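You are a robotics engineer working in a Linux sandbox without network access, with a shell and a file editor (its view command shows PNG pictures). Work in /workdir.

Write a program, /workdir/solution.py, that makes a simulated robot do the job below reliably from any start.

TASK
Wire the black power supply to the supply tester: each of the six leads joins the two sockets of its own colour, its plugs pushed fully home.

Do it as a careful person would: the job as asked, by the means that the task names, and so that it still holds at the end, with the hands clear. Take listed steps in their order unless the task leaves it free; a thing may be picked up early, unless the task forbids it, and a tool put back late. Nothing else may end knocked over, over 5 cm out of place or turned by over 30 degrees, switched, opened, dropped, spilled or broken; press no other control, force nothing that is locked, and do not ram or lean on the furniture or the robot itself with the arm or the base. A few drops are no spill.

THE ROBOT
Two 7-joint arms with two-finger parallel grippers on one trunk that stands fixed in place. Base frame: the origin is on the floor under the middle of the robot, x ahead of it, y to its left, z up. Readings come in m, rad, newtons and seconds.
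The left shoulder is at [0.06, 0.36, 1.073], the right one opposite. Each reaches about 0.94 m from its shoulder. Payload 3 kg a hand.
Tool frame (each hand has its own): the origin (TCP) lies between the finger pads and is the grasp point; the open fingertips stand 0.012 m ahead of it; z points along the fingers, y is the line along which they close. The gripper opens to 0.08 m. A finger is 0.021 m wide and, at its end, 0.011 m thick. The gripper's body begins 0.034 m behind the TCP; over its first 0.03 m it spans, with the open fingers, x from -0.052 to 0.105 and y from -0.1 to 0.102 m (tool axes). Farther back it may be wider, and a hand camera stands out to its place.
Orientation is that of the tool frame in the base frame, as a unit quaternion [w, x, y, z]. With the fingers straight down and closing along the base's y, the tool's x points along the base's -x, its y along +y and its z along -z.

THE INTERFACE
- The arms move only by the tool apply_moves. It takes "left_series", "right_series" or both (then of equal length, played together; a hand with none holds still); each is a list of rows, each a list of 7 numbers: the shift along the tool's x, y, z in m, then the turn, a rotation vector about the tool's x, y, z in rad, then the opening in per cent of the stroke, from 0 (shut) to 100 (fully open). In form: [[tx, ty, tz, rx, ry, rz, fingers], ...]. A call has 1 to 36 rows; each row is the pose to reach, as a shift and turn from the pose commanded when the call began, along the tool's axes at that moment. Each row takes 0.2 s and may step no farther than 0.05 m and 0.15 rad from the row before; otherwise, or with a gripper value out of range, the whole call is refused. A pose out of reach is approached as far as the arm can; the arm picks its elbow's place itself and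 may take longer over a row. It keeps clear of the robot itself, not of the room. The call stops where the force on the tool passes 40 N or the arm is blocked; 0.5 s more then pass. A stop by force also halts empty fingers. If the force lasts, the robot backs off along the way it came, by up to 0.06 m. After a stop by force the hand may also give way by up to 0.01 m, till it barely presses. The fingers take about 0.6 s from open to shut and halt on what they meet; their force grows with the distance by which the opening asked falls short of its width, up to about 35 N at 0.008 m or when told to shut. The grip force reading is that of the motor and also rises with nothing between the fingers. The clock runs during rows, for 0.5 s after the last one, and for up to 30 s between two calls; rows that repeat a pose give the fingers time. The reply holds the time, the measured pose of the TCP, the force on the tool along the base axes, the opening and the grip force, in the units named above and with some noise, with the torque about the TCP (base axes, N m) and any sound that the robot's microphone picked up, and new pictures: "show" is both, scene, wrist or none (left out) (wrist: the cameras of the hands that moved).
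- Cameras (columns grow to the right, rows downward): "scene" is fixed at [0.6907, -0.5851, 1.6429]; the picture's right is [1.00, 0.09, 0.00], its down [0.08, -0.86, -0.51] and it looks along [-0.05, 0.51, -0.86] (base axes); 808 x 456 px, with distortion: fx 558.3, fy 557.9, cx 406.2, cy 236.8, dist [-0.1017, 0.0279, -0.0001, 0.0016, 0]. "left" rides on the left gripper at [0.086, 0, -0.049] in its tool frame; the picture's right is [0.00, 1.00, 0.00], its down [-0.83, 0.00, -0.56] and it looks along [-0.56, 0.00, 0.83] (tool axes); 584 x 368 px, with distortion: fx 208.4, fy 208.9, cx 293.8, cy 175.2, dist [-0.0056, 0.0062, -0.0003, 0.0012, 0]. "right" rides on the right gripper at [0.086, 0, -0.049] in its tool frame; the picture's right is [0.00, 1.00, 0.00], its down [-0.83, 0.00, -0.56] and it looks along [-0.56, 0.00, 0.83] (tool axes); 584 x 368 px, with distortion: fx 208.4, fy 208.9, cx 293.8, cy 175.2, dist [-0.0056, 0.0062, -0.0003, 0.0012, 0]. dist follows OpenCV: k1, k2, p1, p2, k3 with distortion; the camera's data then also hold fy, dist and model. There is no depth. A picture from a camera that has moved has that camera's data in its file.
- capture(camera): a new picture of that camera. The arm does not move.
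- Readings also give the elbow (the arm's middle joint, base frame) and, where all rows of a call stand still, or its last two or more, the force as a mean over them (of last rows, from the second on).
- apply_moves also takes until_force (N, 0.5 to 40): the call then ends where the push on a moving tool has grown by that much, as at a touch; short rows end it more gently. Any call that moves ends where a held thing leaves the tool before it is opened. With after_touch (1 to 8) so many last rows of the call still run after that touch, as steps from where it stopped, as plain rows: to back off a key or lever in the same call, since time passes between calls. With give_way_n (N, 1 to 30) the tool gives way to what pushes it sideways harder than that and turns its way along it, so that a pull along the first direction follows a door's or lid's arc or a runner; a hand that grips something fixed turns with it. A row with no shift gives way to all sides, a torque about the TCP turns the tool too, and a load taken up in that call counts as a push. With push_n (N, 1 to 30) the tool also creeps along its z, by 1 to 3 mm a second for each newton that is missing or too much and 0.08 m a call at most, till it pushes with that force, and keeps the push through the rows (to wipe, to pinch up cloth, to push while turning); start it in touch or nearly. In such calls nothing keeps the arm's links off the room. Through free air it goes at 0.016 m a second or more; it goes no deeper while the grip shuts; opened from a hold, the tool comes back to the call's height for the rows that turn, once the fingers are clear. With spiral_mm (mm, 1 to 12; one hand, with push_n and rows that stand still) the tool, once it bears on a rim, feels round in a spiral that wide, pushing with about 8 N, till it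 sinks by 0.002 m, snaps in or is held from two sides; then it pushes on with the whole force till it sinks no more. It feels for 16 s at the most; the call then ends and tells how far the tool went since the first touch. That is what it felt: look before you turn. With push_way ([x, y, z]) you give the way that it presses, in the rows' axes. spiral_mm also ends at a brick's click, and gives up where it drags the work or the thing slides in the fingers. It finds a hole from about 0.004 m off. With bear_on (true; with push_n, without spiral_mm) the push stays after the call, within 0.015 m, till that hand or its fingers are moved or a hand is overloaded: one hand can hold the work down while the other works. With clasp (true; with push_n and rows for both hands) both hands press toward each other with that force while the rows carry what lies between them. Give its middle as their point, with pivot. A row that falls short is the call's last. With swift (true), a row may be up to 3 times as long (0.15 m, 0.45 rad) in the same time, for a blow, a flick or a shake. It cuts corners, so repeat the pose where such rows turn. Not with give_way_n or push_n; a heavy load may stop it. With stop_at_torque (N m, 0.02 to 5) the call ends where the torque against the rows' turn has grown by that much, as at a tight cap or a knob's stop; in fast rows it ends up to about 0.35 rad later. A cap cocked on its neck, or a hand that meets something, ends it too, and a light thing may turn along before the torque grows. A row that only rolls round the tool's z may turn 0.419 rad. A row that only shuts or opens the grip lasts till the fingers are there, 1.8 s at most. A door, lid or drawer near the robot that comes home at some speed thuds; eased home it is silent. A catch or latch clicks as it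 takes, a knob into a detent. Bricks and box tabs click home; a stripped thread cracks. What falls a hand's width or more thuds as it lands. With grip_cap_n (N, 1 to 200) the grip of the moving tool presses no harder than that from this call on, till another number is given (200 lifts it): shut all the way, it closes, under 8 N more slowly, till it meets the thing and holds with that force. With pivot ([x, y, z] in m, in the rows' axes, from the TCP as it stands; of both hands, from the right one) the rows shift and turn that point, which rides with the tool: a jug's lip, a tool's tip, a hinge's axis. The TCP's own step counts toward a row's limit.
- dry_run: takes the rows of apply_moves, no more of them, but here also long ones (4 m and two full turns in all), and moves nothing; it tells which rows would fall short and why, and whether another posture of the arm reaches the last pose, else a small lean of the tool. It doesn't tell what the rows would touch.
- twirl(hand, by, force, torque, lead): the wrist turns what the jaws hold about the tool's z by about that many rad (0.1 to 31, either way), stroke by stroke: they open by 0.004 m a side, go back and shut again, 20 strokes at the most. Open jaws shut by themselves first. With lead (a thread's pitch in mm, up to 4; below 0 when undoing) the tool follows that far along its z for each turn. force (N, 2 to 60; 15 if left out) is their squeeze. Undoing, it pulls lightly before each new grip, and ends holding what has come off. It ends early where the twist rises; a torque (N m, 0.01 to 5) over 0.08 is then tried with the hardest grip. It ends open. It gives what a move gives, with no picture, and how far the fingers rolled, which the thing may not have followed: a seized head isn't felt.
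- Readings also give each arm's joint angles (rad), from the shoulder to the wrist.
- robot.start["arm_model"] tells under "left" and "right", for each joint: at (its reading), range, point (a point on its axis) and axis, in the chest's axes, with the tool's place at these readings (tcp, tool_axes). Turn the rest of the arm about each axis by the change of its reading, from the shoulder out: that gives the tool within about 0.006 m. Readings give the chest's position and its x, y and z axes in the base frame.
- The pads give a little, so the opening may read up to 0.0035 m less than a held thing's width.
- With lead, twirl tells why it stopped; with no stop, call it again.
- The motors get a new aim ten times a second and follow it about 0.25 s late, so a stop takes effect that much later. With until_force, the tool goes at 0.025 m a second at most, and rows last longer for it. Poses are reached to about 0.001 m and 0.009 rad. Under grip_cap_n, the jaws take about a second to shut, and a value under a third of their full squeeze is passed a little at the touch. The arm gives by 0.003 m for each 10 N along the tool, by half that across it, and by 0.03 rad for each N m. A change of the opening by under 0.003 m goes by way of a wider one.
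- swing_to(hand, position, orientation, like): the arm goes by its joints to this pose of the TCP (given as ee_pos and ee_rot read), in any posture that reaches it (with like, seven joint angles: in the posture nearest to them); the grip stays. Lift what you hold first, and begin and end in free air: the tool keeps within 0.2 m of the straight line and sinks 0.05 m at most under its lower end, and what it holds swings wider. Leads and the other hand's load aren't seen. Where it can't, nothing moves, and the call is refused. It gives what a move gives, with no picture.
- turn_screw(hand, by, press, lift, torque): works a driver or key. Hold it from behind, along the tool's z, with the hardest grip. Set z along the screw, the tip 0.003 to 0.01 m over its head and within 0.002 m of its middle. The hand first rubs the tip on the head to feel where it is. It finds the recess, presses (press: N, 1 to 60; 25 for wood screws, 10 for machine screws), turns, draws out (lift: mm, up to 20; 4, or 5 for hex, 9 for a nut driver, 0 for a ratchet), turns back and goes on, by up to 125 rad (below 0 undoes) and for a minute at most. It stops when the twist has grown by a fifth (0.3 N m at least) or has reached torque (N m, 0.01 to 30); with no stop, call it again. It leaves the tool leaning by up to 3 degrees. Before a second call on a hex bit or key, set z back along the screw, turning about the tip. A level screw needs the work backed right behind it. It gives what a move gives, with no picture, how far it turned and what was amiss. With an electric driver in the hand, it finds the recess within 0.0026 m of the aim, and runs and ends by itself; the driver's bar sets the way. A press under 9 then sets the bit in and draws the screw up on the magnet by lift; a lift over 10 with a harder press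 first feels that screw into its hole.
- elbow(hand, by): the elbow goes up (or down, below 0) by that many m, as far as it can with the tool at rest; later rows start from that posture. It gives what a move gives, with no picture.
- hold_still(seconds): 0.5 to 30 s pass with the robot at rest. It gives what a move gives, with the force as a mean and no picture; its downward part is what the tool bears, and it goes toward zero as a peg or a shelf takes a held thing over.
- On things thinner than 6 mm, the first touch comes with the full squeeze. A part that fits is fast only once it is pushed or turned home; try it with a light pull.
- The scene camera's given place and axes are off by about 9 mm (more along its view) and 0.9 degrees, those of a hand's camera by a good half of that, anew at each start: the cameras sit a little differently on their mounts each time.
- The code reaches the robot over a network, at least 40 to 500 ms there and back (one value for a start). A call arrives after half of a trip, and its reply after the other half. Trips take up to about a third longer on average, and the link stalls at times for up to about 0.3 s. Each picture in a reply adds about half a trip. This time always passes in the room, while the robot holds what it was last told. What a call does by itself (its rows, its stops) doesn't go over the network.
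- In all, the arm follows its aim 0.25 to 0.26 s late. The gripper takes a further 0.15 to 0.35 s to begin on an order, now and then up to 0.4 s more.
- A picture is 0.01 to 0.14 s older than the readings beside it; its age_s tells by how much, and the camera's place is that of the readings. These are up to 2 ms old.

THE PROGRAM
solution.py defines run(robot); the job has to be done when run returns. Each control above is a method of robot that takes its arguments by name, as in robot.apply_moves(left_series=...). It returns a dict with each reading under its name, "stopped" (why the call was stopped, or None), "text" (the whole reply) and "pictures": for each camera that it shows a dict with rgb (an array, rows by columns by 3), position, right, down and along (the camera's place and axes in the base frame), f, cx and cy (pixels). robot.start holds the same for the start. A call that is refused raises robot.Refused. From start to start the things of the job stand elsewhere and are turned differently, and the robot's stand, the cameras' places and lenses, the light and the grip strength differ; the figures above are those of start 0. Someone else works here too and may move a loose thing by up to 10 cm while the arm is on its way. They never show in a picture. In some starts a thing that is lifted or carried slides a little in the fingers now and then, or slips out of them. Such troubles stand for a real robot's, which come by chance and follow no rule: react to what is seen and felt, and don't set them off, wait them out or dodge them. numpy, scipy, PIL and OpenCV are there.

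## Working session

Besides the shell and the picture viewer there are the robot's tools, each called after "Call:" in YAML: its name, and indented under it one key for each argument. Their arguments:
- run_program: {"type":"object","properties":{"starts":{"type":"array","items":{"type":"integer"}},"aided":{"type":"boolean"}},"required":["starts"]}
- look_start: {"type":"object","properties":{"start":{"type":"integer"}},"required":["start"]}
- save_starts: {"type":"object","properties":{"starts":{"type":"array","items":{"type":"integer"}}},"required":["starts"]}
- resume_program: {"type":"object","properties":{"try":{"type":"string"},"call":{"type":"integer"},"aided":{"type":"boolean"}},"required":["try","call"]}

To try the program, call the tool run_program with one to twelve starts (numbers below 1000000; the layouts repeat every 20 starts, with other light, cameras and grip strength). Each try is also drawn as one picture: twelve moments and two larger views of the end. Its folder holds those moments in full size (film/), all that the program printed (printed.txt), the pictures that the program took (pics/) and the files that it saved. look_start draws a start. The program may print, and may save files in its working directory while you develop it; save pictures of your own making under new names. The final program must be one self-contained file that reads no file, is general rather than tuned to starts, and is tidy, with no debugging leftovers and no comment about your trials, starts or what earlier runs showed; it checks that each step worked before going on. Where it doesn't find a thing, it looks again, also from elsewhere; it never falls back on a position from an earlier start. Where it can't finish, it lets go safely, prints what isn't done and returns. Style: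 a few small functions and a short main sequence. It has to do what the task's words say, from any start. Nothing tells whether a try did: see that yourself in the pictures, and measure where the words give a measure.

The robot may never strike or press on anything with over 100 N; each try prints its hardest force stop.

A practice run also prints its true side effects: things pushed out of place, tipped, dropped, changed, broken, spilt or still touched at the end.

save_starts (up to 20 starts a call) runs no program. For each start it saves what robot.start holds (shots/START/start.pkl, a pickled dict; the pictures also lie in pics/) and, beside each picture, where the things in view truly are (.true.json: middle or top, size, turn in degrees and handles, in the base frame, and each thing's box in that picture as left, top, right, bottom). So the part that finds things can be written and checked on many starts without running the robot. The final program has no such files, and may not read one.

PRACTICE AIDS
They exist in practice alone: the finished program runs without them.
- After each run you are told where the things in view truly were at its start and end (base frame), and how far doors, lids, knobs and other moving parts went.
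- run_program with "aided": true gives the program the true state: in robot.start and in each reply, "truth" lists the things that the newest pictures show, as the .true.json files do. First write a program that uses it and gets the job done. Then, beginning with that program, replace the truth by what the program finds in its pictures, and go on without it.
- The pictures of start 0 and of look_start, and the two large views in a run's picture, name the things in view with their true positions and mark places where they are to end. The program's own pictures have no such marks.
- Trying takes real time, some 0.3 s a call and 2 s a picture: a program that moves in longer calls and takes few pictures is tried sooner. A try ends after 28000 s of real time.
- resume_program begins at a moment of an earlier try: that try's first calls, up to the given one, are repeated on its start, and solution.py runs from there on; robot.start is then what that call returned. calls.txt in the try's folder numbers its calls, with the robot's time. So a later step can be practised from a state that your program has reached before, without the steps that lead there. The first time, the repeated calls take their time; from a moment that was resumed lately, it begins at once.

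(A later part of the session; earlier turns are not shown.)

```bash
cd /workdir; cat src/a_head.py src/h_lead.py src/i_grasp.py
```

```text
"""Wire the power supply to the supply tester with six colour-coded leads.

Poses are 4x4 matrices in the base frame. A plug, a socket and a panel have x pointing the way a
plug goes in, y to the left and z up; a plug's origin is the front of its body, so a plug that is
home has the pose of its socket. The hand holds a plug by its sides, leaning back with its camera
ahead, which keeps the palm off the panel and the camera above the device.
"""
import collections
import contextlib
import functools
import itertools

import cv2
import numpy as np
from scipy import fft, ndimage
from scipy.optimize import least_squares
from scipy.spatial import cKDTree
from scipy.spatial.transform import Rotation

LOWER, UPPER = ("white", "blue", "green"), ("yellow", "purple", "red")  # the supply's rows; the upper bars the lower
COLOURS = LOWER + UPPER
HUES = dict(blue=220, green=135, red=2, yellow=48, purple=272)
MAT_TINT = np.array([0.83, 1.0, 0.95])
BARE, HIDDEN = -1, -2
BENCH_HEIGHT = 0.74  # nominal; measured from the sockets

WIDTH = dict(white=0.045, blue=0.016, green=0.016, red=0.023, yellow=0.020, purple=0.023)
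NOSE_HEIGHT = dict(white=0.0085, blue=0.0085, green=0.0085, red=0.006, yellow=0.0085, purple=0.006)
CABLE = dict(white=0.006, blue=0.004, green=0.004, red=0.004, yellow=0.004, purple=0.004)
BODY, NOSE, FAN, THICK = 0.024, 0.009, 0.012, 0.015
PLUG, LEAD, STEP = NOSE + BODY + FAN, 0.495, 0.008  # lengths of a plug, a whole lead and a step along it
SHORT = 12  # steps from a plug's nose within which its cable is stiff enough to carry it
FRAME_RIM, FRAME_HEIGHT = 0.005, 0.023

# Depth, width and height of each device, and its sockets as (y, z) on the panel.
DEVICES = dict(
    supply=dict(size=(0.14, 0.148, 0.085), sockets=dict(
        white=(0.045, 0.0255), blue=(-0.0115, 0.0255), green=(-0.0525, 0.0255),
        yellow=(0.048, 0.0655), red=(0.0, 0.0655), purple=(-0.048, 0.0655))),
    tester=dict(size=(0.16, 0.286, 0.108), sockets=dict(
        white=(0.1125, 0.0355), blue=(0.0555, 0.0355), yellow=(0.0135, 0.0355),
        red=(-0.0285, 0.0355), green=(-0.0705, 0.0355), purple=(-0.1125, 0.0355))))
TRAY_HEIGHT, WALL = 0.04, 0.17  # the wall's least distance behind the panels

# The palm, the camera and the housing opposite it, each as its ranges of x, y and z in the tool frame.
HAND = np.array([[(-0.0315, 0.0315), (-0.103, 0.103), (-0.11, -0.034)],
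                 [(0.078, 0.105), (-0.022, 0.022), (-0.09, -0.034)],
                 [(-0.052, -0.031), (-0.025, 0.025), (-0.08, -0.034)]])
WRIST = np.array([(0.13 * np.cos(turn), 0.13 * np.sin(turn), -0.17) for turn in np.arange(0, 6.2, 0.26)])  # the ring it may fill
FINGER_HALF, FINGER_THICK, FINGER_TIP = 0.0105, 0.0145, 0.012
KNEE = 0.0125  # how much thicker a finger is further up
FINGER_ROOM = FINGER_THICK + 0.002  # the gap that a finger needs, as the pictures measure it
CARRY, SAFE = 0.11, 0.15  # heights of the tool over the bench
PATIENCE = 3200  # seconds after which no further move is begun
TOUR = ((-0.13, 0.06, 15), (-0.19, 0.14, 30), (-0.3, 0.03, 30), (-0.22, -0.13, 20), (-0.14, -0.08, 15))  # x, y, tilt
ROCKING = ((0, 0, 0), (0.1, 0, 0), (0.12, 0, 0), (0.1, 0, 0), (0, 0.06, 0), (0, -0.12, 0),
           (-0.3, 0.06, 0), (-0.04, 0, 0.003), (0, 0, 0.003), (0.25, 0, -0.005))  # steps of leaning back, turning and rising


class Setback(Exception):
    """A step did not work out; the caller looks again and retries."""


TROUBLE = (Setback, ValueError, IndexError)  # the last two arise where pictures show too little to compute with


# ---------------------------------------------------------------- geometry

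def pose(position=(0, 0, 0), turn=(0, 0, 0)):
    matrix = np.eye(4)
    matrix[:3, :3] = Rotation.from_rotvec(turn).as_matrix()
    matrix[:3, 3] = position
    return matrix


def shift(x=0.0, y=0.0, z=0.0):
    return pose((x, y, z))


def level(position, heading):
    return pose(position, (0, 0, heading))


def heading_of(matrix):
    return np.arctan2(matrix[1, 0], matrix[0, 0])


def vector_of(matrix):
    return np.r_[matrix[:3, 3], Rotation.from_matrix(matrix[:3, :3]).as_rotvec()]


def nudged(matrix, step):
    return matrix @ pose(step[:3], step[3:6])


def raised(matrix, height):
    return shift(z=max(0.0, height - matrix[2, 3])) @ matrix


def distance(a, b):
    return np.linalg.norm(a[:3, 3] - b[:3, 3])


def between(a, b):
    return np.linalg.inv(a) @ b


def carry(matrix, points):
    return np.asarray(points, float) @ matrix[:3, :3].T + matrix[:3, 3]


def seen_from(matrix, points):
    return carry(np.linalg.inv(matrix), points)


def grid(*axes):
    return np.array(list(itertools.product(*axes)), float)


def ramp(value, full, none):
    """1 at full and beyond, falling to 0 at none."""
    return np.clip((value - none) / (full - none), 0, 1)


def lean(tilt):
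    """The tool pointing down with its camera ahead, leaning back by tilt (degrees)."""
    return pose(turn=Rotation.from_euler("YX", (-tilt, 180), degrees=True).as_rotvec())


def path(start, end, stride, turn):
    """Evenly spaced poses after start, up to end, at most stride (m) and turn (rad) apart."""
    step = vector_of(between(start, end))
    count = max(1, int(np.ceil(max(np.linalg.norm(step[:3]) / stride, np.linalg.norm(step[3:]) / turn))))
    return [nudged(start, step * k / count) for k in range(1, count + 1)]


# ---------------------------------------------------------------- how a lead moves

class Rod:
    """A lead as a springy chain of links that rubs on the bench; of a lead with one end home, that end is the last.

    A shape is the first node's x and y followed by the links' headings; all methods take rows of shapes.
    """

    LINKS, STEPS = 31, 24
    LINK, NODES = LEAD / LINKS, np.arange(LINKS + 1)
    BENDS = np.diff(np.eye(LINKS + 2)[2:], axis=0)
    MOVED = np.r_[0, 0, NODES[1:]]  # the first node that each entry of a shape moves
    IN_PLUG, FROM_MIDDLE = np.minimum(NODES, LINKS - NODES) < 3, np.abs(NODES[1:-1] - LINKS / 2)
    STIFFNESS = np.where(IN_PLUG[1:-1], 30, np.where(FROM_MIDDLE < 3, 0.7, 1.0))
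    KINK = np.exp(-(FROM_MIDDLE / 2.5) ** 4) * np.pi / np.exp(-(FROM_MIDDLE / 2.5) ** 4).sum()  # it was folded in two
    GUESSES = np.array([(1.0, 0.55), (0.5, 0.3), (2.0, 0.7)])  # friction and the share of its bends that it keeps

    def __init__(self, trails, cloud, tethered, weight):
        """Fit the chain to the trails from both ends and to a cloud of places."""
        targets, trust = np.zeros(self.LINKS + 1, complex), np.zeros(self.LINKS + 1)
        for count, sure in ((self.LINKS, 50), (16, 1000), (4, 1e5)):
            for order, trail in zip((self.NODES, self.NODES[::-1]), trails):
                real = np.flatnonzero(np.diff(trail)[::2][:count])
                targets[order[real]], trust[order[real]] = trail[2 * real], sure
        known = np.flatnonzero(trust)
        line = np.interp(self.NODES, known, targets[known])
        moves = np.flatnonzero(np.diff(line))
        shape = np.r_[line[0].real, line[0].imag, np.interp(self.NODES[:-1], moves, np.unwrap(np.angle(np.diff(line)[moves])))][None]
        self.sense = np.sign(shape[0, -1] - shape[0, 2])
        kink = self.KINK * self.sense
        for k in range(24):
            places = self.nodes(shape)
            claims = np.exp(-(np.abs(cloud[:, None] - places) / 0.012) ** 2)
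            claims *= 300 * (k > 5) / (claims.sum(1, keepdims=True) + 1e-4)
            pulls = trust + claims.sum(0) + 1e-3
            shape = self.flex(shape, (trust * targets + cloud @ claims) / pulls - places, pulls[None], kink)
        self.shape, self.rests = shape[0], kink + self.GUESSES[:, 1:] * (self.BENDS @ shape[0] - kink)
        self.from_seat = np.where(tethered, self.NODES[::-1], 99)
        self.friction = weight * np.where(self.IN_PLUG, 4, 1) * ramp(self.from_seat, 19, 0) ** 4

    def nodes(self, shapes):
        steps = np.concatenate([shapes[..., :1] + 1j * shapes[..., 1:2], self.LINK * np.exp(1j * shapes[..., 2:])], -1)
        return np.cumsum(steps, -1)

    def flex(self, shapes, stretches, pulls, rest):
        """One Newton step toward the balance of the chain's bends and of springs that pull at its nodes."""
        levers = np.concatenate([np.tile([1, 1j], (len(shapes), 1)), 1j * self.LINK * np.exp(1j * shapes[:, 2:])], 1)
        springs, forces = (np.cumsum(part[:, ::-1], 1)[:, ::-1] for part in (pulls, pulls * stretches))
        curvature = (levers[:, :, None] * levers.conj()[:, None]).real * springs[:, np.maximum.outer(self.MOVED, self.MOVED)]
        slope = (levers.conj() * forces[:, self.MOVED]).real - (shapes @ self.BENDS.T - rest) * self.STIFFNESS @ self.BENDS
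        steps = np.linalg.solve(curvature + self.BENDS.T * self.STIFFNESS @ self.BENDS, slope[..., None])[..., 0]
        return shapes + steps / np.maximum(1, np.abs(steps[:, 2:]).max(1, keepdims=True) / 0.4)

    def drag(self, shapes, holds, ways, turns, lifts, let_go):
        """Shapes step by step while a hold, lifted, goes along a way of places and turns through the angles.

        The rows take the guesses at the lead's make in turn.
        """
        start = places = self.nodes(shapes)
        apart, guess = np.abs(self.NODES - holds[:, None]), np.arange(len(shapes)) % len(self.GUESSES)
        lying = self.friction * self.GUESSES[guess, :1]
        friction = lying * ramp(apart, 6 * (lifts[:, None] / 0.02) ** 0.6, 0) ** 4
        pins, speeds, history = apart <= 1, 0.003, []
        for way, turn in zip(*(np.c_[part, part[:, [-1] * 3]].T for part in (ways[:, 1:], turns[:, 1:]))):
            if len(history) == self.STEPS:
                pins, friction = pins & (not let_go), lying * (1 if let_go else ramp(apart, 19, 0) ** 4)
            targets = np.where(pins, way[:, None] + (start - ways[:, :1]) * np.exp(1j * turn[:, None]), places)
            pulls = np.where(pins | (self.from_seat < 3), 1e6, friction / (speeds + 0.0025) + 0.01)
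            shapes = self.flex(shapes, np.where(self.from_seat < 3, start, targets) - places, pulls, self.rests[guess])
            before, places = places, self.nodes(shapes)
            speeds = np.abs(places - before)
            history.append(shapes)
        return np.array(history)


def averaged(foresee, *columns):
    """The mean outcomes of each row of arguments over all guesses at a lead's make, and the shapes for each guess."""
    count = len(Rod.GUESSES)
    *outcomes, shapes = foresee(*(np.repeat(column, count, 0) for column in columns))
    return *(outcome.reshape(-1, count, *outcome.shape[1:]).mean(1) for outcome in outcomes), shapes


End = collections.namedtuple("End", "colour first plug trail covered")  # plug is None unless it is seen lying flat


class Lead:
    """One lead among the others: its loose ends, a model of it, and what each of its shapes would cost to handle."""

    UNDERSIDE = np.concatenate([grid(np.linspace(*box[0], rows), np.linspace(*box[1], columns), box[2][1:])
                                for box, rows, columns in zip(HAND, (4, 2, 1), (11, 3, 3))])
    APART = Rod.NODES[:, None] > Rod.NODES + 6  # pairs of nodes that only meet where the lead crosses itself

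    def __init__(self, scene, colour):
        self.scene, self.bench, self.colour = scene, scene.bench, colour
        loose, seated = scene.loose_ends(colour), [scene.trace(colour, socket) for socket in self.bench.seated(colour)]
        trails = [self.bench.flat(trail) for trail in [trail for _, trail in loose] + seated]
        self.rod = Rod(trails, np.unique(scene.places[scene.own(colour)].round(4)), bool(seated), 0.03 if colour == "white" else 0.14)
        line = scene.drape(colour, np.interp(np.arange(0, Rod.LINKS + 0.1, 0.5), Rod.NODES, self.rod.nodes(self.rod.shape)))
        trails = [line[:50]] if seated else [line[:34], line[:-35:-1]]
        covers = [scene.covers(colour, trail) for trail in trails]
        self.ends = [End(colour, first, plug, trail, np.any(list(cover.values()), 0))
                     for first, (plug, _), trail, cover in zip((True, False), loose, trails, covers)]
        self.covering = {other for cover in covers for other in cover if cover[other].any()}
        self.chart(seated)

    def chart(self, seated):
        """Maps of the other leads, of the loose ones, of those over this one, and of all that a hand must not press."""
        scene, others = self.scene, ~self.scene.own(self.colour)
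        over = np.isin(scene.colours, [COLOURS.index(colour) for colour in self.covering])
        loose = others & np.isin(scene.colours, [k for k, colour in enumerate(COLOURS) if self.bench.missing(colour)])
        self.gap, self.loose_gap, self.cover_gap = (scene.gaps(scene.relief(chosen) >= 0) for chosen in (others, loose, over))
        self.fence = cv2.dilate(scene.relief(others & ~over), np.ones((11, 11)))
        for trail in seated:
            others = others | (cKDTree(trail[:14]).query(scene.points, distance_upper_bound=0.008)[0] < 1)
        self.walls = np.full(scene.SHAPE, -1, np.float32)
        for foot, size in sorted(self.bench.boxes(), key=lambda box: box[1][2]):
            corners = self.bench.flat(carry(foot, grid((-0.5, 0.5), (-0.5, 0.5), (0,)) * size))
            paint(self.walls, [np.transpose(scene.cells(corners)[::-1])], size[2])
        roof = np.maximum(self.walls, scene.relief(others, scene.give))
        self.roofs = [cv2.dilate(roof, cv2.getStructuringElement(cv2.MORPH_ELLIPSE, (size, size))) for size in (9, 17, 27)]

    def read(self, chart, places):
        return chart[self.scene.cells(places)]

    def node(self, end, k):
        """Where along the rod the k-th point of an end's trail is."""
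        return k / 2 if end.first else Rod.LINKS - k / 2

    def along(self, end, shapes):
        """The rod's nodes counted from an end."""
        return self.rod.nodes(shapes)[..., ::1 if end.first else -1]

    def curl(self, end, device):
        """The cost of the curl that is left if the lead's left leg goes to the right: low down, it traps other leads."""
        crossed = len(self.ends) == 2 and (device == "supply") != (end.first == (self.rod.sense > 0))
        return crossed * (0.13 if self.colour in LOWER else 0.03)

    def cramped(self, places, turns, points):
        """From 0 to 1, how near the points of a hand, turned and set at places, come to what cannot give way."""
        spots = places[:, None] + turns[:, None] * (points[..., :2] @ (1, 1j))
        return np.mean([(self.read(roof, spots) > points[..., 2]).any(1) for roof in self.roofs], 0)

    def hardship(self, end, shapes):
        """What it would cost to pick up an end's plug from each of the shapes."""
        nodes, half = self.along(end, shapes), WIDTH[self.colour] / 2
        way = (nodes[:, 0] - nodes[:, 1]) / Rod.LINK
        front = nodes[:, 0] - NOSE * way
        fingers = np.concatenate([grid((-0.006, 0.006), (-side, side), (z,)) for side, z in ((half + 0.012, 0.012), (half + 0.024, -0.024))])
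        cost = 0.3 * self.cramped(front, way, carry(shift(z=THICK / 2 + 0.002) @ grip_on(30), np.r_[self.UNDERSIDE, fingers]))
        sides = (front - 0.0165 * way)[:, None] + np.array([1j, -1j]) * (half + 0.009) * way[:, None]
        cost += 0.06 * ramp(self.read(self.gap, sides).min(1), 0.006, 0.028)
        cost += 0.15 * ramp(self.read(self.gap, nodes[:, :5]).min(1), 0.002, 0.022)
        own = np.abs(sides[:, :, None] - nodes[:, None, 6:]).min(1)
        cost += 0.04 * ramp(own.min(1), 0.006, 0.02) + 0.14 * ramp(own[:, -3:].min(1) - half, 0.006, 0.026)
        cost += 0.15 * ramp(np.abs(nodes[:, :, None] - nodes[:, None])[:, self.APART].min(1), 0.008, 0.02)
        cost += 0.3 * ramp(self.scene.inland(nodes[:, :3]).min(1) - half, -0.01, 0.04) ** 2 + 0.3 * ramp(front.real, 0.0, -0.06)
        cost += 0.25 * ramp(np.abs(self.rod.sense * (shapes[:, -1] - shapes[:, 2]) - 2.4), 2.8, 1.6)  # twisted plugs roll over
        turn = np.angle(way)
        return cost + 0.015 * turn ** 2 + 0.2 * ramp(np.abs(turn - 0.1), 2.3, 1.6)

    def wear(self, history, carried=None):
        """The cost of what a lead goes through: plugs near the edge or rubbing on cables, cable off the bench or against a case."""
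        nodes = self.rod.nodes(history[3::4])
        inland = self.scene.inland(nodes).min(2)
        cost = 0.1 * ramp(inland[-1], -0.06, 0.005) + 0.25 * ramp(inland.min(0), -0.1, -0.02)
        cost += 0.02 * (self.read(self.walls, nodes[-1, :, 4:-4]) > 0).sum(1)
        for plug in (self.along(end, history)[..., 1] for end in self.ends if end is not carried):
            inland = self.scene.inland(plug)
            cost += 0.6 * ramp(inland.min(0), np.minimum(inland[0], 0.01) - 0.025, np.minimum(inland[0], 0.06)) ** 2
            rubbing = 0.15 * (self.read(self.gap, plug[1:]) < 0.012) + 0.5 * (self.read(self.loose_gap, plug[1:]) < 0.012)
            cost += (np.abs(np.diff(plug, axis=0)) * (0.04 + rubbing)).sum(0)
        return cost


# ---------------------------------------------------------------- grasps

Grip = collections.namedtuple("Grip", "cost tilt aside opening dodge")  # dodge: how far to slide the plug aside first


def grip_on(tilt):
    """The tool in the frame of the plug that it holds."""
    return shift(-0.0165, 0, 0.008) @ lean(tilt)


def sighting_pose(bench, socket):
    """Where the camera sees both a socket and the plug in the hand."""
    return raised(socket @ shift(-0.12) @ lean(32), bench.height + CARRY)


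def carry_route(bench, plug, socket, tilt, detour=()):
    """The poses that the tool goes through from above a plug to its socket."""
    tool = plug @ grip_on(tilt)
    above = raised(tool, bench.height + CARRY)
    return [above, tool, above, *detour, sighting_pose(bench, socket), socket @ grip_on(tilt)]


def straddle(leeway, width, most):
    """The sideways shift and the opening that put each finger midway between a thing and its neighbour."""
    play = np.clip((leeway - width / 2 - FINGER_ROOM) / 2, 0.002, most)
    return shift(y=(play[0] - play[1]) / 2), width + play.sum()


def plug_grips(scene, colour, plug):
    """The ways to take a plug where it is; a finger may land on a cable, and at a cost the hand may press a stiff one."""
    half, grips = WIDTH[colour] / 2, []
    x, y, _ = seen_from(plug, scene.points).T
    wanted = scene.own(colour) & (np.abs(y) < half + 0.006) & (-0.07 < x) & (x < NOSE + 0.005)
    for tilt in (30, 35, 40):
        tool = plug @ grip_on(tilt)
        leeway = scene.leeway(tool, ~wanted, knee=0)
        aside, opening = straddle(leeway, 2 * half, 0.006)
        tips, knees = (scene.leeway(tool, ~wanted, True, knee).min() - half - FINGER_ROOM for knee in (0, KNEE))
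        note("  grips", tilt, leeway - half, tips, knees, scene.crushes(tool, wanted), scene.bench.clearance(tool @ aside, opening))
        dodge = 0.012 * np.sign(leeway[0] - leeway[1]) * (leeway.min() < half + 0.005)
        roomy = leeway.min() > half + 0.005 or leeway.max() > half + FINGER_ROOM + 0.012
        if roomy and tips > 0 and scene.bench.clearance(tool @ aside, opening) > 0.002:
            cost = 0.5 * ramp(knees, -0.008, -0.001) + 0.15 * bool(dodge) + 1.2 * scene.crushes(tool, wanted)
            grips.append(Grip(cost, tilt, aside, opening, dodge))
    return grips


def pinch_on(bench, spot, tilt):
    """The tool with a spot of cable between its fingertips, as deep as the bench allows."""
    tool = spot @ lean(tilt) @ shift(0.0002 * tilt, 0, -0.004)
    return shift(z=max(0.0, 0.0004 - tip_height(bench, tool))) @ tool


def tip_height(bench, tool):
    return carry(tool, (-FINGER_HALF, 0, FINGER_TIP))[2] - bench.height


def cable_holds(scene, end, k):
    """Ways to pinch a cable at its k-th point, as (cost, tool, opening), the most natural first."""
    bench, way = scene.bench, end.trail[k - 2] - end.trail[k + 2]
    wanted = scene.own(end.colour) & (cKDTree(end.trail[k - 3:k + 5]).query(scene.points, distance_upper_bound=0.007)[0] < 1)
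    if np.linalg.norm(way[:2]) < 2.5 * STEP or wanted.sum() < 10:
        return
    for turn, tilt, flip in itertools.product((0, -25, 25), (12, 24, 0, 36), (0, 180)):
        tool = pinch_on(bench, level(end.trail[k], np.arctan2(way[1], way[0]) + np.radians(flip + turn)), tilt)
        askew, width = abs(heading_of(bench.local(tool))), CABLE[end.colour] + 0.0003 * abs(turn)
        leeway = scene.leeway(tool, ~wanted) if askew < 2.0 else np.zeros(2)
        aside, opening = straddle(leeway, width, 0.008)
        spare = leeway.min() - width / 2 - FINGER_ROOM
        aloft = (end.trail[k, 2] > bench.height + 0.006 and leeway.min() > width / 2 + 0.004
                 and scene.leeway(tool, ~wanted, firm=True).min() > width / 2 + FINGER_ROOM)
        if (spare > 0.001 or aloft) and bench.clearance(tool @ aside, opening) > 0.003 and not scene.crushes(tool, wanted):
            yield 0.0006 * abs(turn) + 0.01 * askew + 4 * max(0.0, 0.01 - spare), tool @ aside, opening
```

```bash
cd /workdir; cat src/e_plug.py src/f_bench.py
```

```text
# ---------------------------------------------------------------- plugs

def plug_parts(colour):
    """Corners of a plug's body, nose, fan of wires and first stretch of cable."""
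    half, nose, cable = WIDTH[colour] / 2, NOSE_HEIGHT[colour] / 2, (-0.0025, 0.0025)
    fan = grid((-BODY,), (0.003 - half, half - 0.003), (-nose / 2, nose / 2))
    return [grid((-BODY, 0), (-half, half), (-THICK / 2, THICK / 2)),
            grid((0, NOSE), (0.002 - half, half - 0.002), (-nose, nose)),
            np.r_[fan, grid((-BODY - FAN,), cable, cable)],
            grid((-BODY - FAN, -BODY - FAN - 0.014), cable, cable)]


def silhouette(view, colour, plug, parts=slice(None)):
    return paint(np.zeros(view.labels.shape, np.uint8),
                 [view.project(carry(plug, part)) for part in plug_parts(colour)[parts]]) > 0


class Matcher:
    """Compares the bench round a spot with a plug lying there at any heading, on a 1 mm grid."""

    SIZE, SLACK = 144, 24
    HEADINGS = np.radians(np.arange(0, 360, 5))

    def __init__(self, view, colour, spot):
        self.colour, self.spot = COLOURS.index(colour), spot
        x, y = np.meshgrid(*[(np.arange(self.SIZE) - self.SIZE // 2) / 1000] * 2)
        self.pixels = view.project(spot + np.dstack([x, y, 0 * x]))
        eye, parts, templates = view.camera[:3, 3] - spot, plug_parts(colour), []
        blank = np.zeros(x.shape, np.uint8)
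        for heading in self.HEADINGS:
            placed = level((0, 0, 0), heading) @ shift(BODY / 2)
            flat = [(eye[:2] + (p[:, :2] - eye[:2]) * eye[2] / (eye[2] - p[:, 2:])) * 1000 + self.SIZE // 2
                    for p in (carry(placed, part) for part in parts)]
            inside, nose, cable = (paint(blank.copy(), shapes) for shapes in (flat, flat[1:2], flat[3:]))
            surround = grown(inside, 3) & (inside == 0) & ~grown(cable, 4)
            inside += nose + cable
            templates.append((0.6 * inside / inside.sum(), 0.4 * surround / surround.sum()))
        self.spectra = np.conj(fft.rfft2(np.float32(templates)))

    def best(self, labels):
        """The score (1 is a perfect match) and the pose of the best match."""
        patch = sample(labels, self.pixels, HIDDEN)
        own = np.float32(patch == self.colour)
        evidence = fft.rfft2(np.float32([own - (patch == BARE), (patch != HIDDEN) - 2 * own]))
        scores = fft.irfft2((self.spectra * evidence).sum(1))
        offsets = np.arange(-self.SLACK, self.SLACK + 1)
        scores = scores[:, offsets][:, :, offsets]
        k, row, column = np.unravel_index(np.argmax(scores), scores.shape)
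        middle = self.spot + np.array([offsets[column], offsets[row], 0]) / 1000
        return scores.max(), level(middle, self.HEADINGS[k]) @ shift(BODY / 2)


def find_plugs(view, colour, height, ignore, count):
    """Up to count plugs of a colour that lie on the bench, as (score, pose), outside the ignored pixels."""
    labels = np.where(ignore, HIDDEN, view.labels).astype(np.int16)
    own = np.float32(labels == COLOURS.index(colour))
    size = view.scale((*view.camera[:2, 3], height)) * min(WIDTH[colour], 0.03)
    blobs = cv2.GaussianBlur(own, (0, 0), 0.3 * size)
    blobs -= 0.7 * cv2.GaussianBlur(np.float32(view.mask(colour)), (0, 0), 1.2 * size)
    matchers, found = [], []
    while len(matchers) < count + 3 and blobs.max() > 0.22:
        at = cv2.minMaxLoc(blobs)[3]
        cv2.circle(blobs, at, int(size), 0, -1)
        matchers.append(Matcher(view, colour, view.ground([at], height + THICK / 2)[0]))
    while matchers and len(found) < count:
        score, plug = max((matcher.best(labels) for matcher in matchers), key=lambda match: match[0])
        if score < 0.5:
            break
        found.append((score, plug))
        labels[grown(silhouette(view, colour, plug), 1)] = HIDDEN
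    return found


def plug_outline(view, colour, plug, others, reach):
    """The border of a plug's body and nose, where no other part of that colour adjoins it."""
    parts, points, outward = plug_parts(colour), [], []
    for k, corners in enumerate(parts[:2]):
        rest = others | silhouette(view, colour, plug, slice(1 - k, 2 - k)) | silhouette(view, colour, plug, slice(2, 4))
        hull = corners[cv2.convexHull(view.project(carry(plug, corners)).astype(np.float32), returnPoints=False)[:, 0]]
        for a, b in zip(hull, np.roll(hull, 1, 0)):
            length = np.linalg.norm(b - a)
            edge = a + np.arange(0.0012, length - 0.001, 0.0012)[:, None] * (b - a) / length
            across = normals(view, carry(plug, edge), plug[:3, :3] @ (b - a) / length, carry(plug, corners.mean(0)))
            clear = sample(rest.astype(np.uint8), view.project(carry(plug, edge)) + 2 * across) == 0
            points.append(edge[clear])
            outward.append(across[clear])
    return Outline(view, colour, plug, np.concatenate(points), np.concatenate(outward), reach)


def fit_plug(view, colour, plug, spread, others=False, reaches=(5, 3, 2)):
    """A plug's pose refined on its border, and the share of the border that agrees."""
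    step = np.zeros(6)
    for reach in reaches:
        outline = plug_outline(view, colour, nudged(plug, step), others, reach)
        if len(outline.points) < 12:
            return plug, 0.0
        step = fit(lambda s: outline.misfit(nudged(plug, s)), np.array(spread))
    return nudged(plug, step), (np.abs(outline.misfit(nudged(plug, step))) < 1).sum() / max(outline.seen, 25)


# ---------------------------------------------------------------- the bench

def box_mask(view, boxes):
    corners = grid((-0.5, 0.5), (-0.5, 0.5), (0, 1))
    shapes = [view.project(carry(foot, corners * size)) for foot, size in boxes]
    return grown(paint(np.zeros(view.labels.shape, np.uint8), shapes), 2)


class Bench:
    """What is known of the devices, the mat, the scrap tray and the plugs that are home."""

    SKIN = np.concatenate([grid(*(np.linspace(*ends, count) for ends, count in zip(box, counts)))
                           for box, counts in zip(HAND, ((5, 21, 2), (4, 4, 2), (3, 4, 2)))] + [WRIST])

    def __init__(self, tester):
        self.panels, self.filled, self.tray, self.mat = dict(tester=tester), set(), [], False

    @property
    def frame(self):
        return self.panels["tester"]

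    @property
    def height(self):
        return self.frame[2, 3]

    def local(self, matrix):
        return between(self.frame, matrix)

    def flat(self, points):
        """Places on the bench as complex numbers: x + iy in the tester's frame."""
        return seen_from(self.frame, points)[..., :2] @ (1, 1j)

    def socket(self, device, colour):
        return self.panels[device] @ socket_on(device, colour)

    def missing(self, colour):
        return [device for device in DEVICES if (device, colour) not in self.filled]

    def seated(self, colour):
        return [self.socket(device, colour) for device in DEVICES if (device, colour) in self.filled]

    def cases(self):
        """The devices and the tray, each as the pose of its foot and its size."""
        sizes = [DEVICES[name]["size"] for name in self.panels]
        return [(panel @ shift(size[0] / 2), size) for panel, size in zip(self.panels.values(), sizes)] + self.tray

    def boxes(self):
        """The cases and the seated plugs."""
        boxes = self.cases()
        for device, colour in self.filled:
            y, z = DEVICES[device]["sockets"][colour]
            boxes.append((self.panels[device] @ shift(-BODY / 2, y), (BODY, WIDTH[colour], z + THICK / 2)))
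        return boxes

    def clearance(self, tool, opening):
        """How far the hand is from the wall, what stands behind and beyond the tray, and the boxes, but for a plug it grasps."""
        points = carry(tool, np.concatenate([self.SKIN] + finger_parts(opening)))
        x, y, z = seen_from(self.frame, points).T
        gaps = [(np.abs(seen_from(foot, points)) - np.multiply(size, (0.5, 0.5, 1))).max(1).min()
                for foot, size in self.boxes() if distance(foot @ shift(z=size[2]), tool) > 0.011]
        right = self.local(self.tray[0][0])[1, 3] - 0.085 if self.tray else -0.39
        return min(*gaps, (np.where(y < -0.26, 0.04, WALL) - x).min(), y.min() - right)

    def may_stand(self, device, panel):
        """Whether a push could have taken a device to a place."""
        others = [other for name, other in self.panels.items() if name != device]
        near = distance(panel, self.panels[device]) < 0.12 and abs(heading_of(between(self.panels[device], panel))) < 0.6
        return near and all(distance(panel, other) > 0.2 for other in others)

    def track(self, view, device):
        """Follow a device that may have been pushed; tells whether the picture shows its panel."""
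        panel, count = fit_panel(view, device, self.panels[device], self.filled)
        if count < 30:
            guess, score = search_panel(view, device, self.height)
            if score > 0.45 and self.may_stand(device, guess):
                panel, count = max((panel, count), fit_panel(view, device, guess, self.filled), key=lambda match: match[1])
        note("track", device, count, vector_of(between(self.panels[device], panel))[[0, 1, 5]])
        if count >= 16:
            self.panels[device] = panel
        return count >= 16

    def find_tray(self, view):
        """The tray is the one red thing that is far broader than a plug."""
        radius = 0.022 * view.scale(self.frame[:3, 3])
        broad = grown(~grown(~grown(view.mask("red"), 3), radius + 3), radius) & view.over_mat(0.05)
        spots = carry(self.frame, grid(np.linspace(-0.3, 0.1, 100), np.linspace(-0.5, 0.5, 250), (0,)))
        hits = [sample(broad.astype(np.uint8), view.project(spots + (0, 0, z))) > 0 for z in (0.005, TRAY_HEIGHT)]
        blobs = ndimage.label(np.all(hits, 0).reshape(100, 250))[0].ravel()
        spots = spots[blobs == 1 + np.argmax(np.bincount(blobs, minlength=2)[1:])]
        if len(spots) > 250:
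            middle, size, turn = cv2.minAreaRect(np.float32(spots[:, :2]))
            if max(size) < 0.22 and (not self.tray or np.prod(size) > 0.8 * np.prod(self.tray[0][1][:2])):
                self.tray = [(level((*middle, self.height), np.radians(turn)), (*np.add(size, 0.008), TRAY_HEIGHT))]

    def evidence(self, view):
        """A picture's labels, HIDDEN wherever they tell nothing of the leads."""
        faces = [(panel, np.multiply(DEVICES[name]["size"], (0, 0.98, 0.8))) for name, panel in self.panels.items()]
        vague = (view.labels == BARE) & (grown(view.labels >= 0, 1) | box_mask(view, self.cases()))
        vague |= view.mask("white") & ~view.over_mat(0) & ~box_mask(view, faces)
        vague |= view.mask("red") & grown(box_mask(view, self.tray), 4)
        return np.where(vague, HIDDEN, view.labels).astype(np.int16)

    def loose_plugs(self, view, colour):
        """The plugs of a colour that a picture shows lying on the bench, each with how clearly (up to 2)."""
        ignore = box_mask(view, self.cases()) | ~view.over_mat(0.0 if colour == "white" else 0.03)
        for socket in self.seated(colour):
            ignore |= grown(silhouette(view, colour, socket, slice(0, 3)), 2)
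        found, plugs = find_plugs(view, colour, self.height, ignore, len(self.missing(colour))), []
        for k, (score, plug) in enumerate(found):
            twin = silhouette(view, colour, found[1 - k][1]) if len(found) > 1 else False
            plug, share = fit_plug(view, colour, plug, (0.003, 0.003, 0.0005, 0.03, 0.05, 0.1), twin)
            note("plug", colour, score, share, vector_of(self.local(plug)), truth_error(colour, plug))
            if score + share > 1.05:
                plugs.append((level((*plug[:2, 3], self.height + THICK / 2), heading_of(plug)), score + share))
        return plugs

    def check_seated(self, views, device):
        """Strike off every plug of a device whose place before its socket most pictures show to be bare."""
        for colour in (colour for colour in COLOURS if (device, colour) in self.filled):
            top = grid(np.linspace(0.003 - BODY, -0.008, 5), np.linspace(-0.3, 0.3, 5) * WIDTH[colour], (THICK / 2,))
            top = carry(self.socket(device, colour), top)
            labels = np.array([sample(view.labels, view.project(top), HIDDEN) for view in views])
            if (labels == BARE).sum() > max(len(top), (labels == COLOURS.index(colour)).sum()):
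                print(f"The {colour} plug has come out of the {device}.")
                note("GONE", device, colour)
                self.filled.remove((device, colour))


# ---------------------------------------------------------------- the leads in space

def pressed(tool, points, box):
    """How far a box of the hand, coming straight down to the tool's pose, would push each point down."""
    depths = (np.transpose(box)[:, None] - seen_from(tool, points)) / (1e-9 - tool[2, :3])
    enter, leave = depths.min(0).max(1), depths.max(0).min(1)
    return np.where(leave > enter, leave, 0.0)


def backwards(trail, count):
    """A trail from its far end, cut to a number of points or filled up to it with its last one."""
    return trail[np.minimum(np.arange(count), len(trail) - 1)[::-1]]


class Scene:
    """The leads as coloured points, carved out of several pictures, and the extent of the mat."""

    CELL, SHAPE, CORNER = 0.002, (250, 420), (-0.36, -0.42)

    def __init__(self, bench, views):
        self.bench, self.views, self.corner = bench, views, bench.frame @ shift(*self.CORNER)
        bench.mat |= ~grown((self.layer([np.int16(view.mat) for view in views], 0) > 0).sum(0) < 3, 4)
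        mat = np.maximum.accumulate(grown(paint(np.zeros(self.SHAPE, np.uint8), [np.argwhere(bench.mat)[:, ::-1]]), 4))
        self.shore = self.gaps(~mat) - self.gaps(mat)
        self.left_edge = np.flatnonzero(mat.any(0)).max() + 8
        images = [bench.evidence(view) for view in views]
        self.floor = self.layer(images, THICK / 2)[..., :self.left_edge]
        self.hull, colours = self.carve(images)
        best = self.likeliest(self.hull, colours, images)
        self.points, self.colours = self.hull[best], colours[best]
        self.places, self.heights = bench.flat(self.points), self.points[:, 2] - bench.height
        self.give = self.pliancy()

    def carve(self, images):
        """All points outside the devices that enough pictures show in one colour, and those colours."""
        found = []
        for z in np.arange(0, 0.12, self.CELL):
            votes = self.layer(images, z)[..., :self.left_edge]
            cells = np.argwhere((votes >= 0).sum(0) >= 3)
            votes = votes[:, cells[:, 0], cells[:, 1]]
            counts = (votes == np.arange(len(COLOURS))[:, None, None]).sum(1)
            keep = counts.max(0) >= 3 + (votes == BARE).sum(0)
            found.append(np.c_[cells * self.CELL, np.full(len(cells), z), counts.argmax(0)][keep])
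        found = np.concatenate(found)
        points = carry(self.corner, found[:, :3])
        solid = np.any([(np.abs(seen_from(foot, points)) < np.multiply(size, (0.5, 0.5, 1)) + (0.008, 0.006, 0)).all(1)
                        for foot, size in self.bench.cases()[:len(DEVICES)]], 0)
        return points[~solid], found[~solid, 3].astype(int)

    def likeliest(self, points, colours, images):
        """Which points are, in two pictures at least, the best explanation of their pixel."""
        spots, score = [view.project(points) for view in self.views], 0
        for view, image, pixels in zip(self.views, images, spots):
            unknown = 0.5 * (~grown(image == BARE, 1) | (view.labels == HIDDEN))
            cores = np.float32([np.where(image == k, 1.0, unknown) for k in range(len(COLOURS))])
            cores = ndimage.gaussian_filter(cores, (0, 1.2, 1.2))
            score += ndimage.map_coordinates(cores, (colours, *pixels.T[::-1]), order=1, cval=0.5) / len(images)
        score -= 5 * np.abs(points[:, 2] - self.bench.height - 0.008)
        wins = 0
        for image, pixels in zip(images, spots):
            at = tuple(np.clip(np.rint(pixels).astype(int), 0, np.array(image.shape[::-1]) - 1).T[::-1])
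            own, best = image[at] == colours, np.zeros(image.shape, np.float32)
            np.maximum.at(best, at, score * own)
            wins += own & (score > cv2.dilate(best, np.ones((2, 2)))[at] - 0.01)
        return wins >= 2

    def layer(self, images, z):
        return np.array([view.rectified(image, self.corner @ shift(z=z), self.CELL, self.SHAPE)
                         for view, image in zip(self.views, images)])

    def cells(self, places):
        """The rows and columns of the cells at places."""
        cells = (places - complex(*self.CORNER)) / self.CELL + 0.5 + 0.5j
        return tuple(np.clip(part.astype(int), 0, size - 1) for part, size in zip((cells.real, cells.imag), self.SHAPE))

    def inland(self, places):
        """How far places are within the mat's edge."""
        return self.shore[self.cells(places)] + np.minimum(0, places.real - self.CORNER[0])

    def relief(self, chosen, sunk=0.0):
        """A map of how high the chosen points stand over the bench; below 0 where there are none."""
        heights = np.full(self.SHAPE, -1, np.float32)
        np.maximum.at(heights, self.cells(self.places[chosen]), (self.heights - sunk)[chosen])
        return cv2.dilate(heights, np.ones((3, 3)))

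    def gaps(self, taken):
        """A map of how far it is to the nearest cell that is taken."""
        return np.minimum(1.0, cv2.distanceTransform(np.uint8(~taken), cv2.DIST_L2, 3) * self.CELL)

    def own(self, colour):
        return self.colours == COLOURS.index(colour)

    def whereabouts(self, colour):
        """Roughly how far left of the tester's middle a lead lies, even if only one picture shows it."""
        rows, columns = np.nonzero((self.floor == COLOURS.index(colour)).any(0))
        columns = columns[rows * self.CELL + self.CORNER[0] < -0.02]
        return np.median(columns) * self.CELL + self.CORNER[1] if len(columns) > 50 else 0.0

    def skew(self, device, colour):
        """How far to the left of its socket's axis the neck of a seated plug is; 0 if it is not seen."""
        points = seen_from(self.bench.socket(device, colour), self.points[self.own(colour)])
        neck = (np.abs(points + (BODY + FAN + 0.003, 0, 0)) < (0.005, 0.016, 0.008)).all(1)
        return points[neck, 1].mean() if neck.sum() > 8 else 0.0

    def plugs(self, colour):
        """The plugs of a colour that lie flat on the bench."""
        points, plugs = self.points[self.own(colour)], []
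        body = grid(np.linspace(0.002 - BODY, -0.002, 6), np.linspace(-0.4, 0.4, 5) * WIDTH[colour], (-0.004, 0, 0.004))
        for view in sorted(self.views, key=lambda view: distance(view.camera, pose(points.mean(0)))):
            for plug, clarity in self.bench.loose_plugs(view, colour):
                solid = (cKDTree(self.hull).query(carry(plug, body))[0] < 0.002).mean()
                note("  solid", solid)
                fresh = all(distance(plug, other) > 0.012 for other in plugs)
                if solid > 0.75 and fresh and (clarity > 1.55 or len(self.trace(colour, plug)) > 9):
                    plugs.append(plug)
            if len(plugs) >= len(self.bench.missing(colour)):
                break
        return plugs[:len(self.bench.missing(colour))]

    def trace(self, colour, start):
        """Points STEP apart along a lead, from the nose of a plug for as far as it can be followed."""
        points = self.points[self.own(colour)]
        trail = list(carry(start, grid(NOSE - np.arange(0, PLUG, STEP), (0,), (0,))))
        tree, spot, way = cKDTree(points), trail[-1], -start[:3, 0]
        bends = grid(*[np.linspace(-0.8, 0.8, 9)] * 3)
        while len(trail) * STEP < LEAD:
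            ways = way + bends - np.outer(bends @ way, way)
            ways /= np.linalg.norm(ways, axis=1, keepdims=True)
            gaps = tree.query(spot + np.arange(0.006, 0.03, 0.005)[:, None, None] * ways, distance_upper_bound=0.01)[0]
            evidence = np.exp(-(gaps / 0.003) ** 2).mean(0) - 0.5 * (1 - ways @ way)
            if evidence.max() < 0.15:
                break
            way = ways[np.argmax(evidence)]
            spot = spot + STEP * way
            offsets = points[tree.query_ball_point(spot, 0.006)] - spot
            if len(offsets):
                spot = spot + (offsets - np.outer(offsets @ way, way)).mean(0)
            trail.append(spot)
        return np.array(trail)

    def loose_ends(self, colour):
        """Each loose end of a lead as its plug, if that is seen lying flat, and the trail from its nose."""
        bench, own = self.bench, self.own(colour)
        if own.sum() < 100:
            raise Setback(f"the {colour} lead is nowhere to be seen")
        plugs = self.plugs(colour)
        ends = [(plug, self.trace(colour, plug)) for plug in plugs]
        if len(plugs) == len(bench.missing(colour)):
            return ends
        for start in plugs + bench.seated(colour):
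            return ends + [(None, backwards(self.trace(colour, start), int(LEAD / STEP) + 1))]
        bend = self.points[own][np.argsort(self.places[own].real)[:60]].mean(0)
        starts = [level(bend, heading_of(self.corner) + turn) @ shift(PLUG - NOSE) for turn in (-1.9, 1.9)]
        return [(None, backwards(self.trace(colour, start)[int(PLUG / STEP):], int(LEAD / STEP / 2) + 1)) for start in starts]

    def drape(self, colour, places):
        """The points of a lead that are nearest to a row of places; on the bench where none is seen."""
        own = self.own(colour)
        for _ in range(2):
            near = np.abs(places[:, None] - self.places[own]) < 0.0055
            way = np.exp(1j * np.angle(np.gradient(places)))
            places = places + 1j * way * ((near * (self.places[own] - places[:, None])).sum(1) / way).imag / np.maximum(1, near.sum(1))
        heights = [np.median(self.heights[own][row]) if row.any() else CABLE[colour] / 2 for row in near]
        return carry(self.bench.frame, np.c_[places.real, places.imag, heights])

    def covers(self, colour, trail):
        """For each other lead, whether it passes over each point of a trail: higher up, or hiding it in the pictures."""
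        cells, heights = self.cells(self.bench.flat(trail)), trail[:, 2] - self.bench.height
        ways = np.gradient(trail, axis=0)[:, None, None]
        spots = trail[:, None, None] + np.linspace(-0.4, 0.4, 4)[:, None, None] * ways + np.cross(ways, grid((0,), (0,), (-0.18, 0, 0.18)))
        labels = np.array([sample(view.labels, view.project(spots), HIDDEN) for view in self.views])
        instead = np.where((labels == COLOURS.index(colour)).any(-1), BARE, labels[..., 1])
        reliefs = {k: self.relief(self.colours == k) for k, other in enumerate(COLOURS) if other != colour}
        return {COLOURS[k]: (relief[cells] > heights + 0.005) | ((instead == k).sum(0).max(1) >= 2) & (self.gaps(relief >= 0)[cells] < 0.02)
                for k, relief in reliefs.items()}

    def pliancy(self):
        """How far each point may be pressed down: plugs not at all, cables the less the nearer to a seated plug."""
        give = np.full(len(self.points), 0.025)
        for colour, own in zip(COLOURS, map(self.own, COLOURS)):
            for socket in self.bench.seated(colour):
                lever = np.linalg.norm(self.points[own] - socket[:3, 3], axis=1)
                give[own] = np.minimum(give[own], np.clip(0.25 * lever - 0.005, 0.003, 0.025) * (0.4 if colour == "white" else 1))
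            give[own] *= ~grown(~grown(self.relief(own) < 0.007, 3), 4)[self.cells(self.places[own])]
        return give

    def leeway(self, tool, chosen, firm=False, knee=KNEE):
        """How far to either side of the tool's middle the fingers come down clear of the chosen points, or of those that cannot give way."""
        near = chosen & (np.abs(self.points[:, :2] - tool[:2, 3]).max(1) < 0.08)
        depths = pressed(tool, self.points[near], ((-0.012, 0.012), (-0.06, 0.06), (-0.034, FINGER_TIP + 0.006)))
        _, y, z = seen_from(tool, self.points[near]).T
        gaps = np.abs(y) - np.maximum(0, knee * ramp(z, -0.024, -0.011) - self.give[near])
        met = depths > 1.2 * firm * self.give[near]
        return np.array([np.sort(np.r_[gaps[met & side], [0.06] * 4])[3] for side in (y > 0, y < 0)])

    def crushes(self, tool, wanted):
        """Whether the palm would press a cable further down than it can give."""
        near = (np.abs(self.points[:, :2] - tool[:2, 3]).max(1) < 0.12) & ~wanted & (self.heights > 0.008) & (self.places.real < -0.03)
        give = np.maximum(0.003, np.minimum(self.give[near], self.heights[near] - 0.014))
        return (np.max([pressed(tool, self.points[near], box) for box in HAND], 0) > give).sum() > 6
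```

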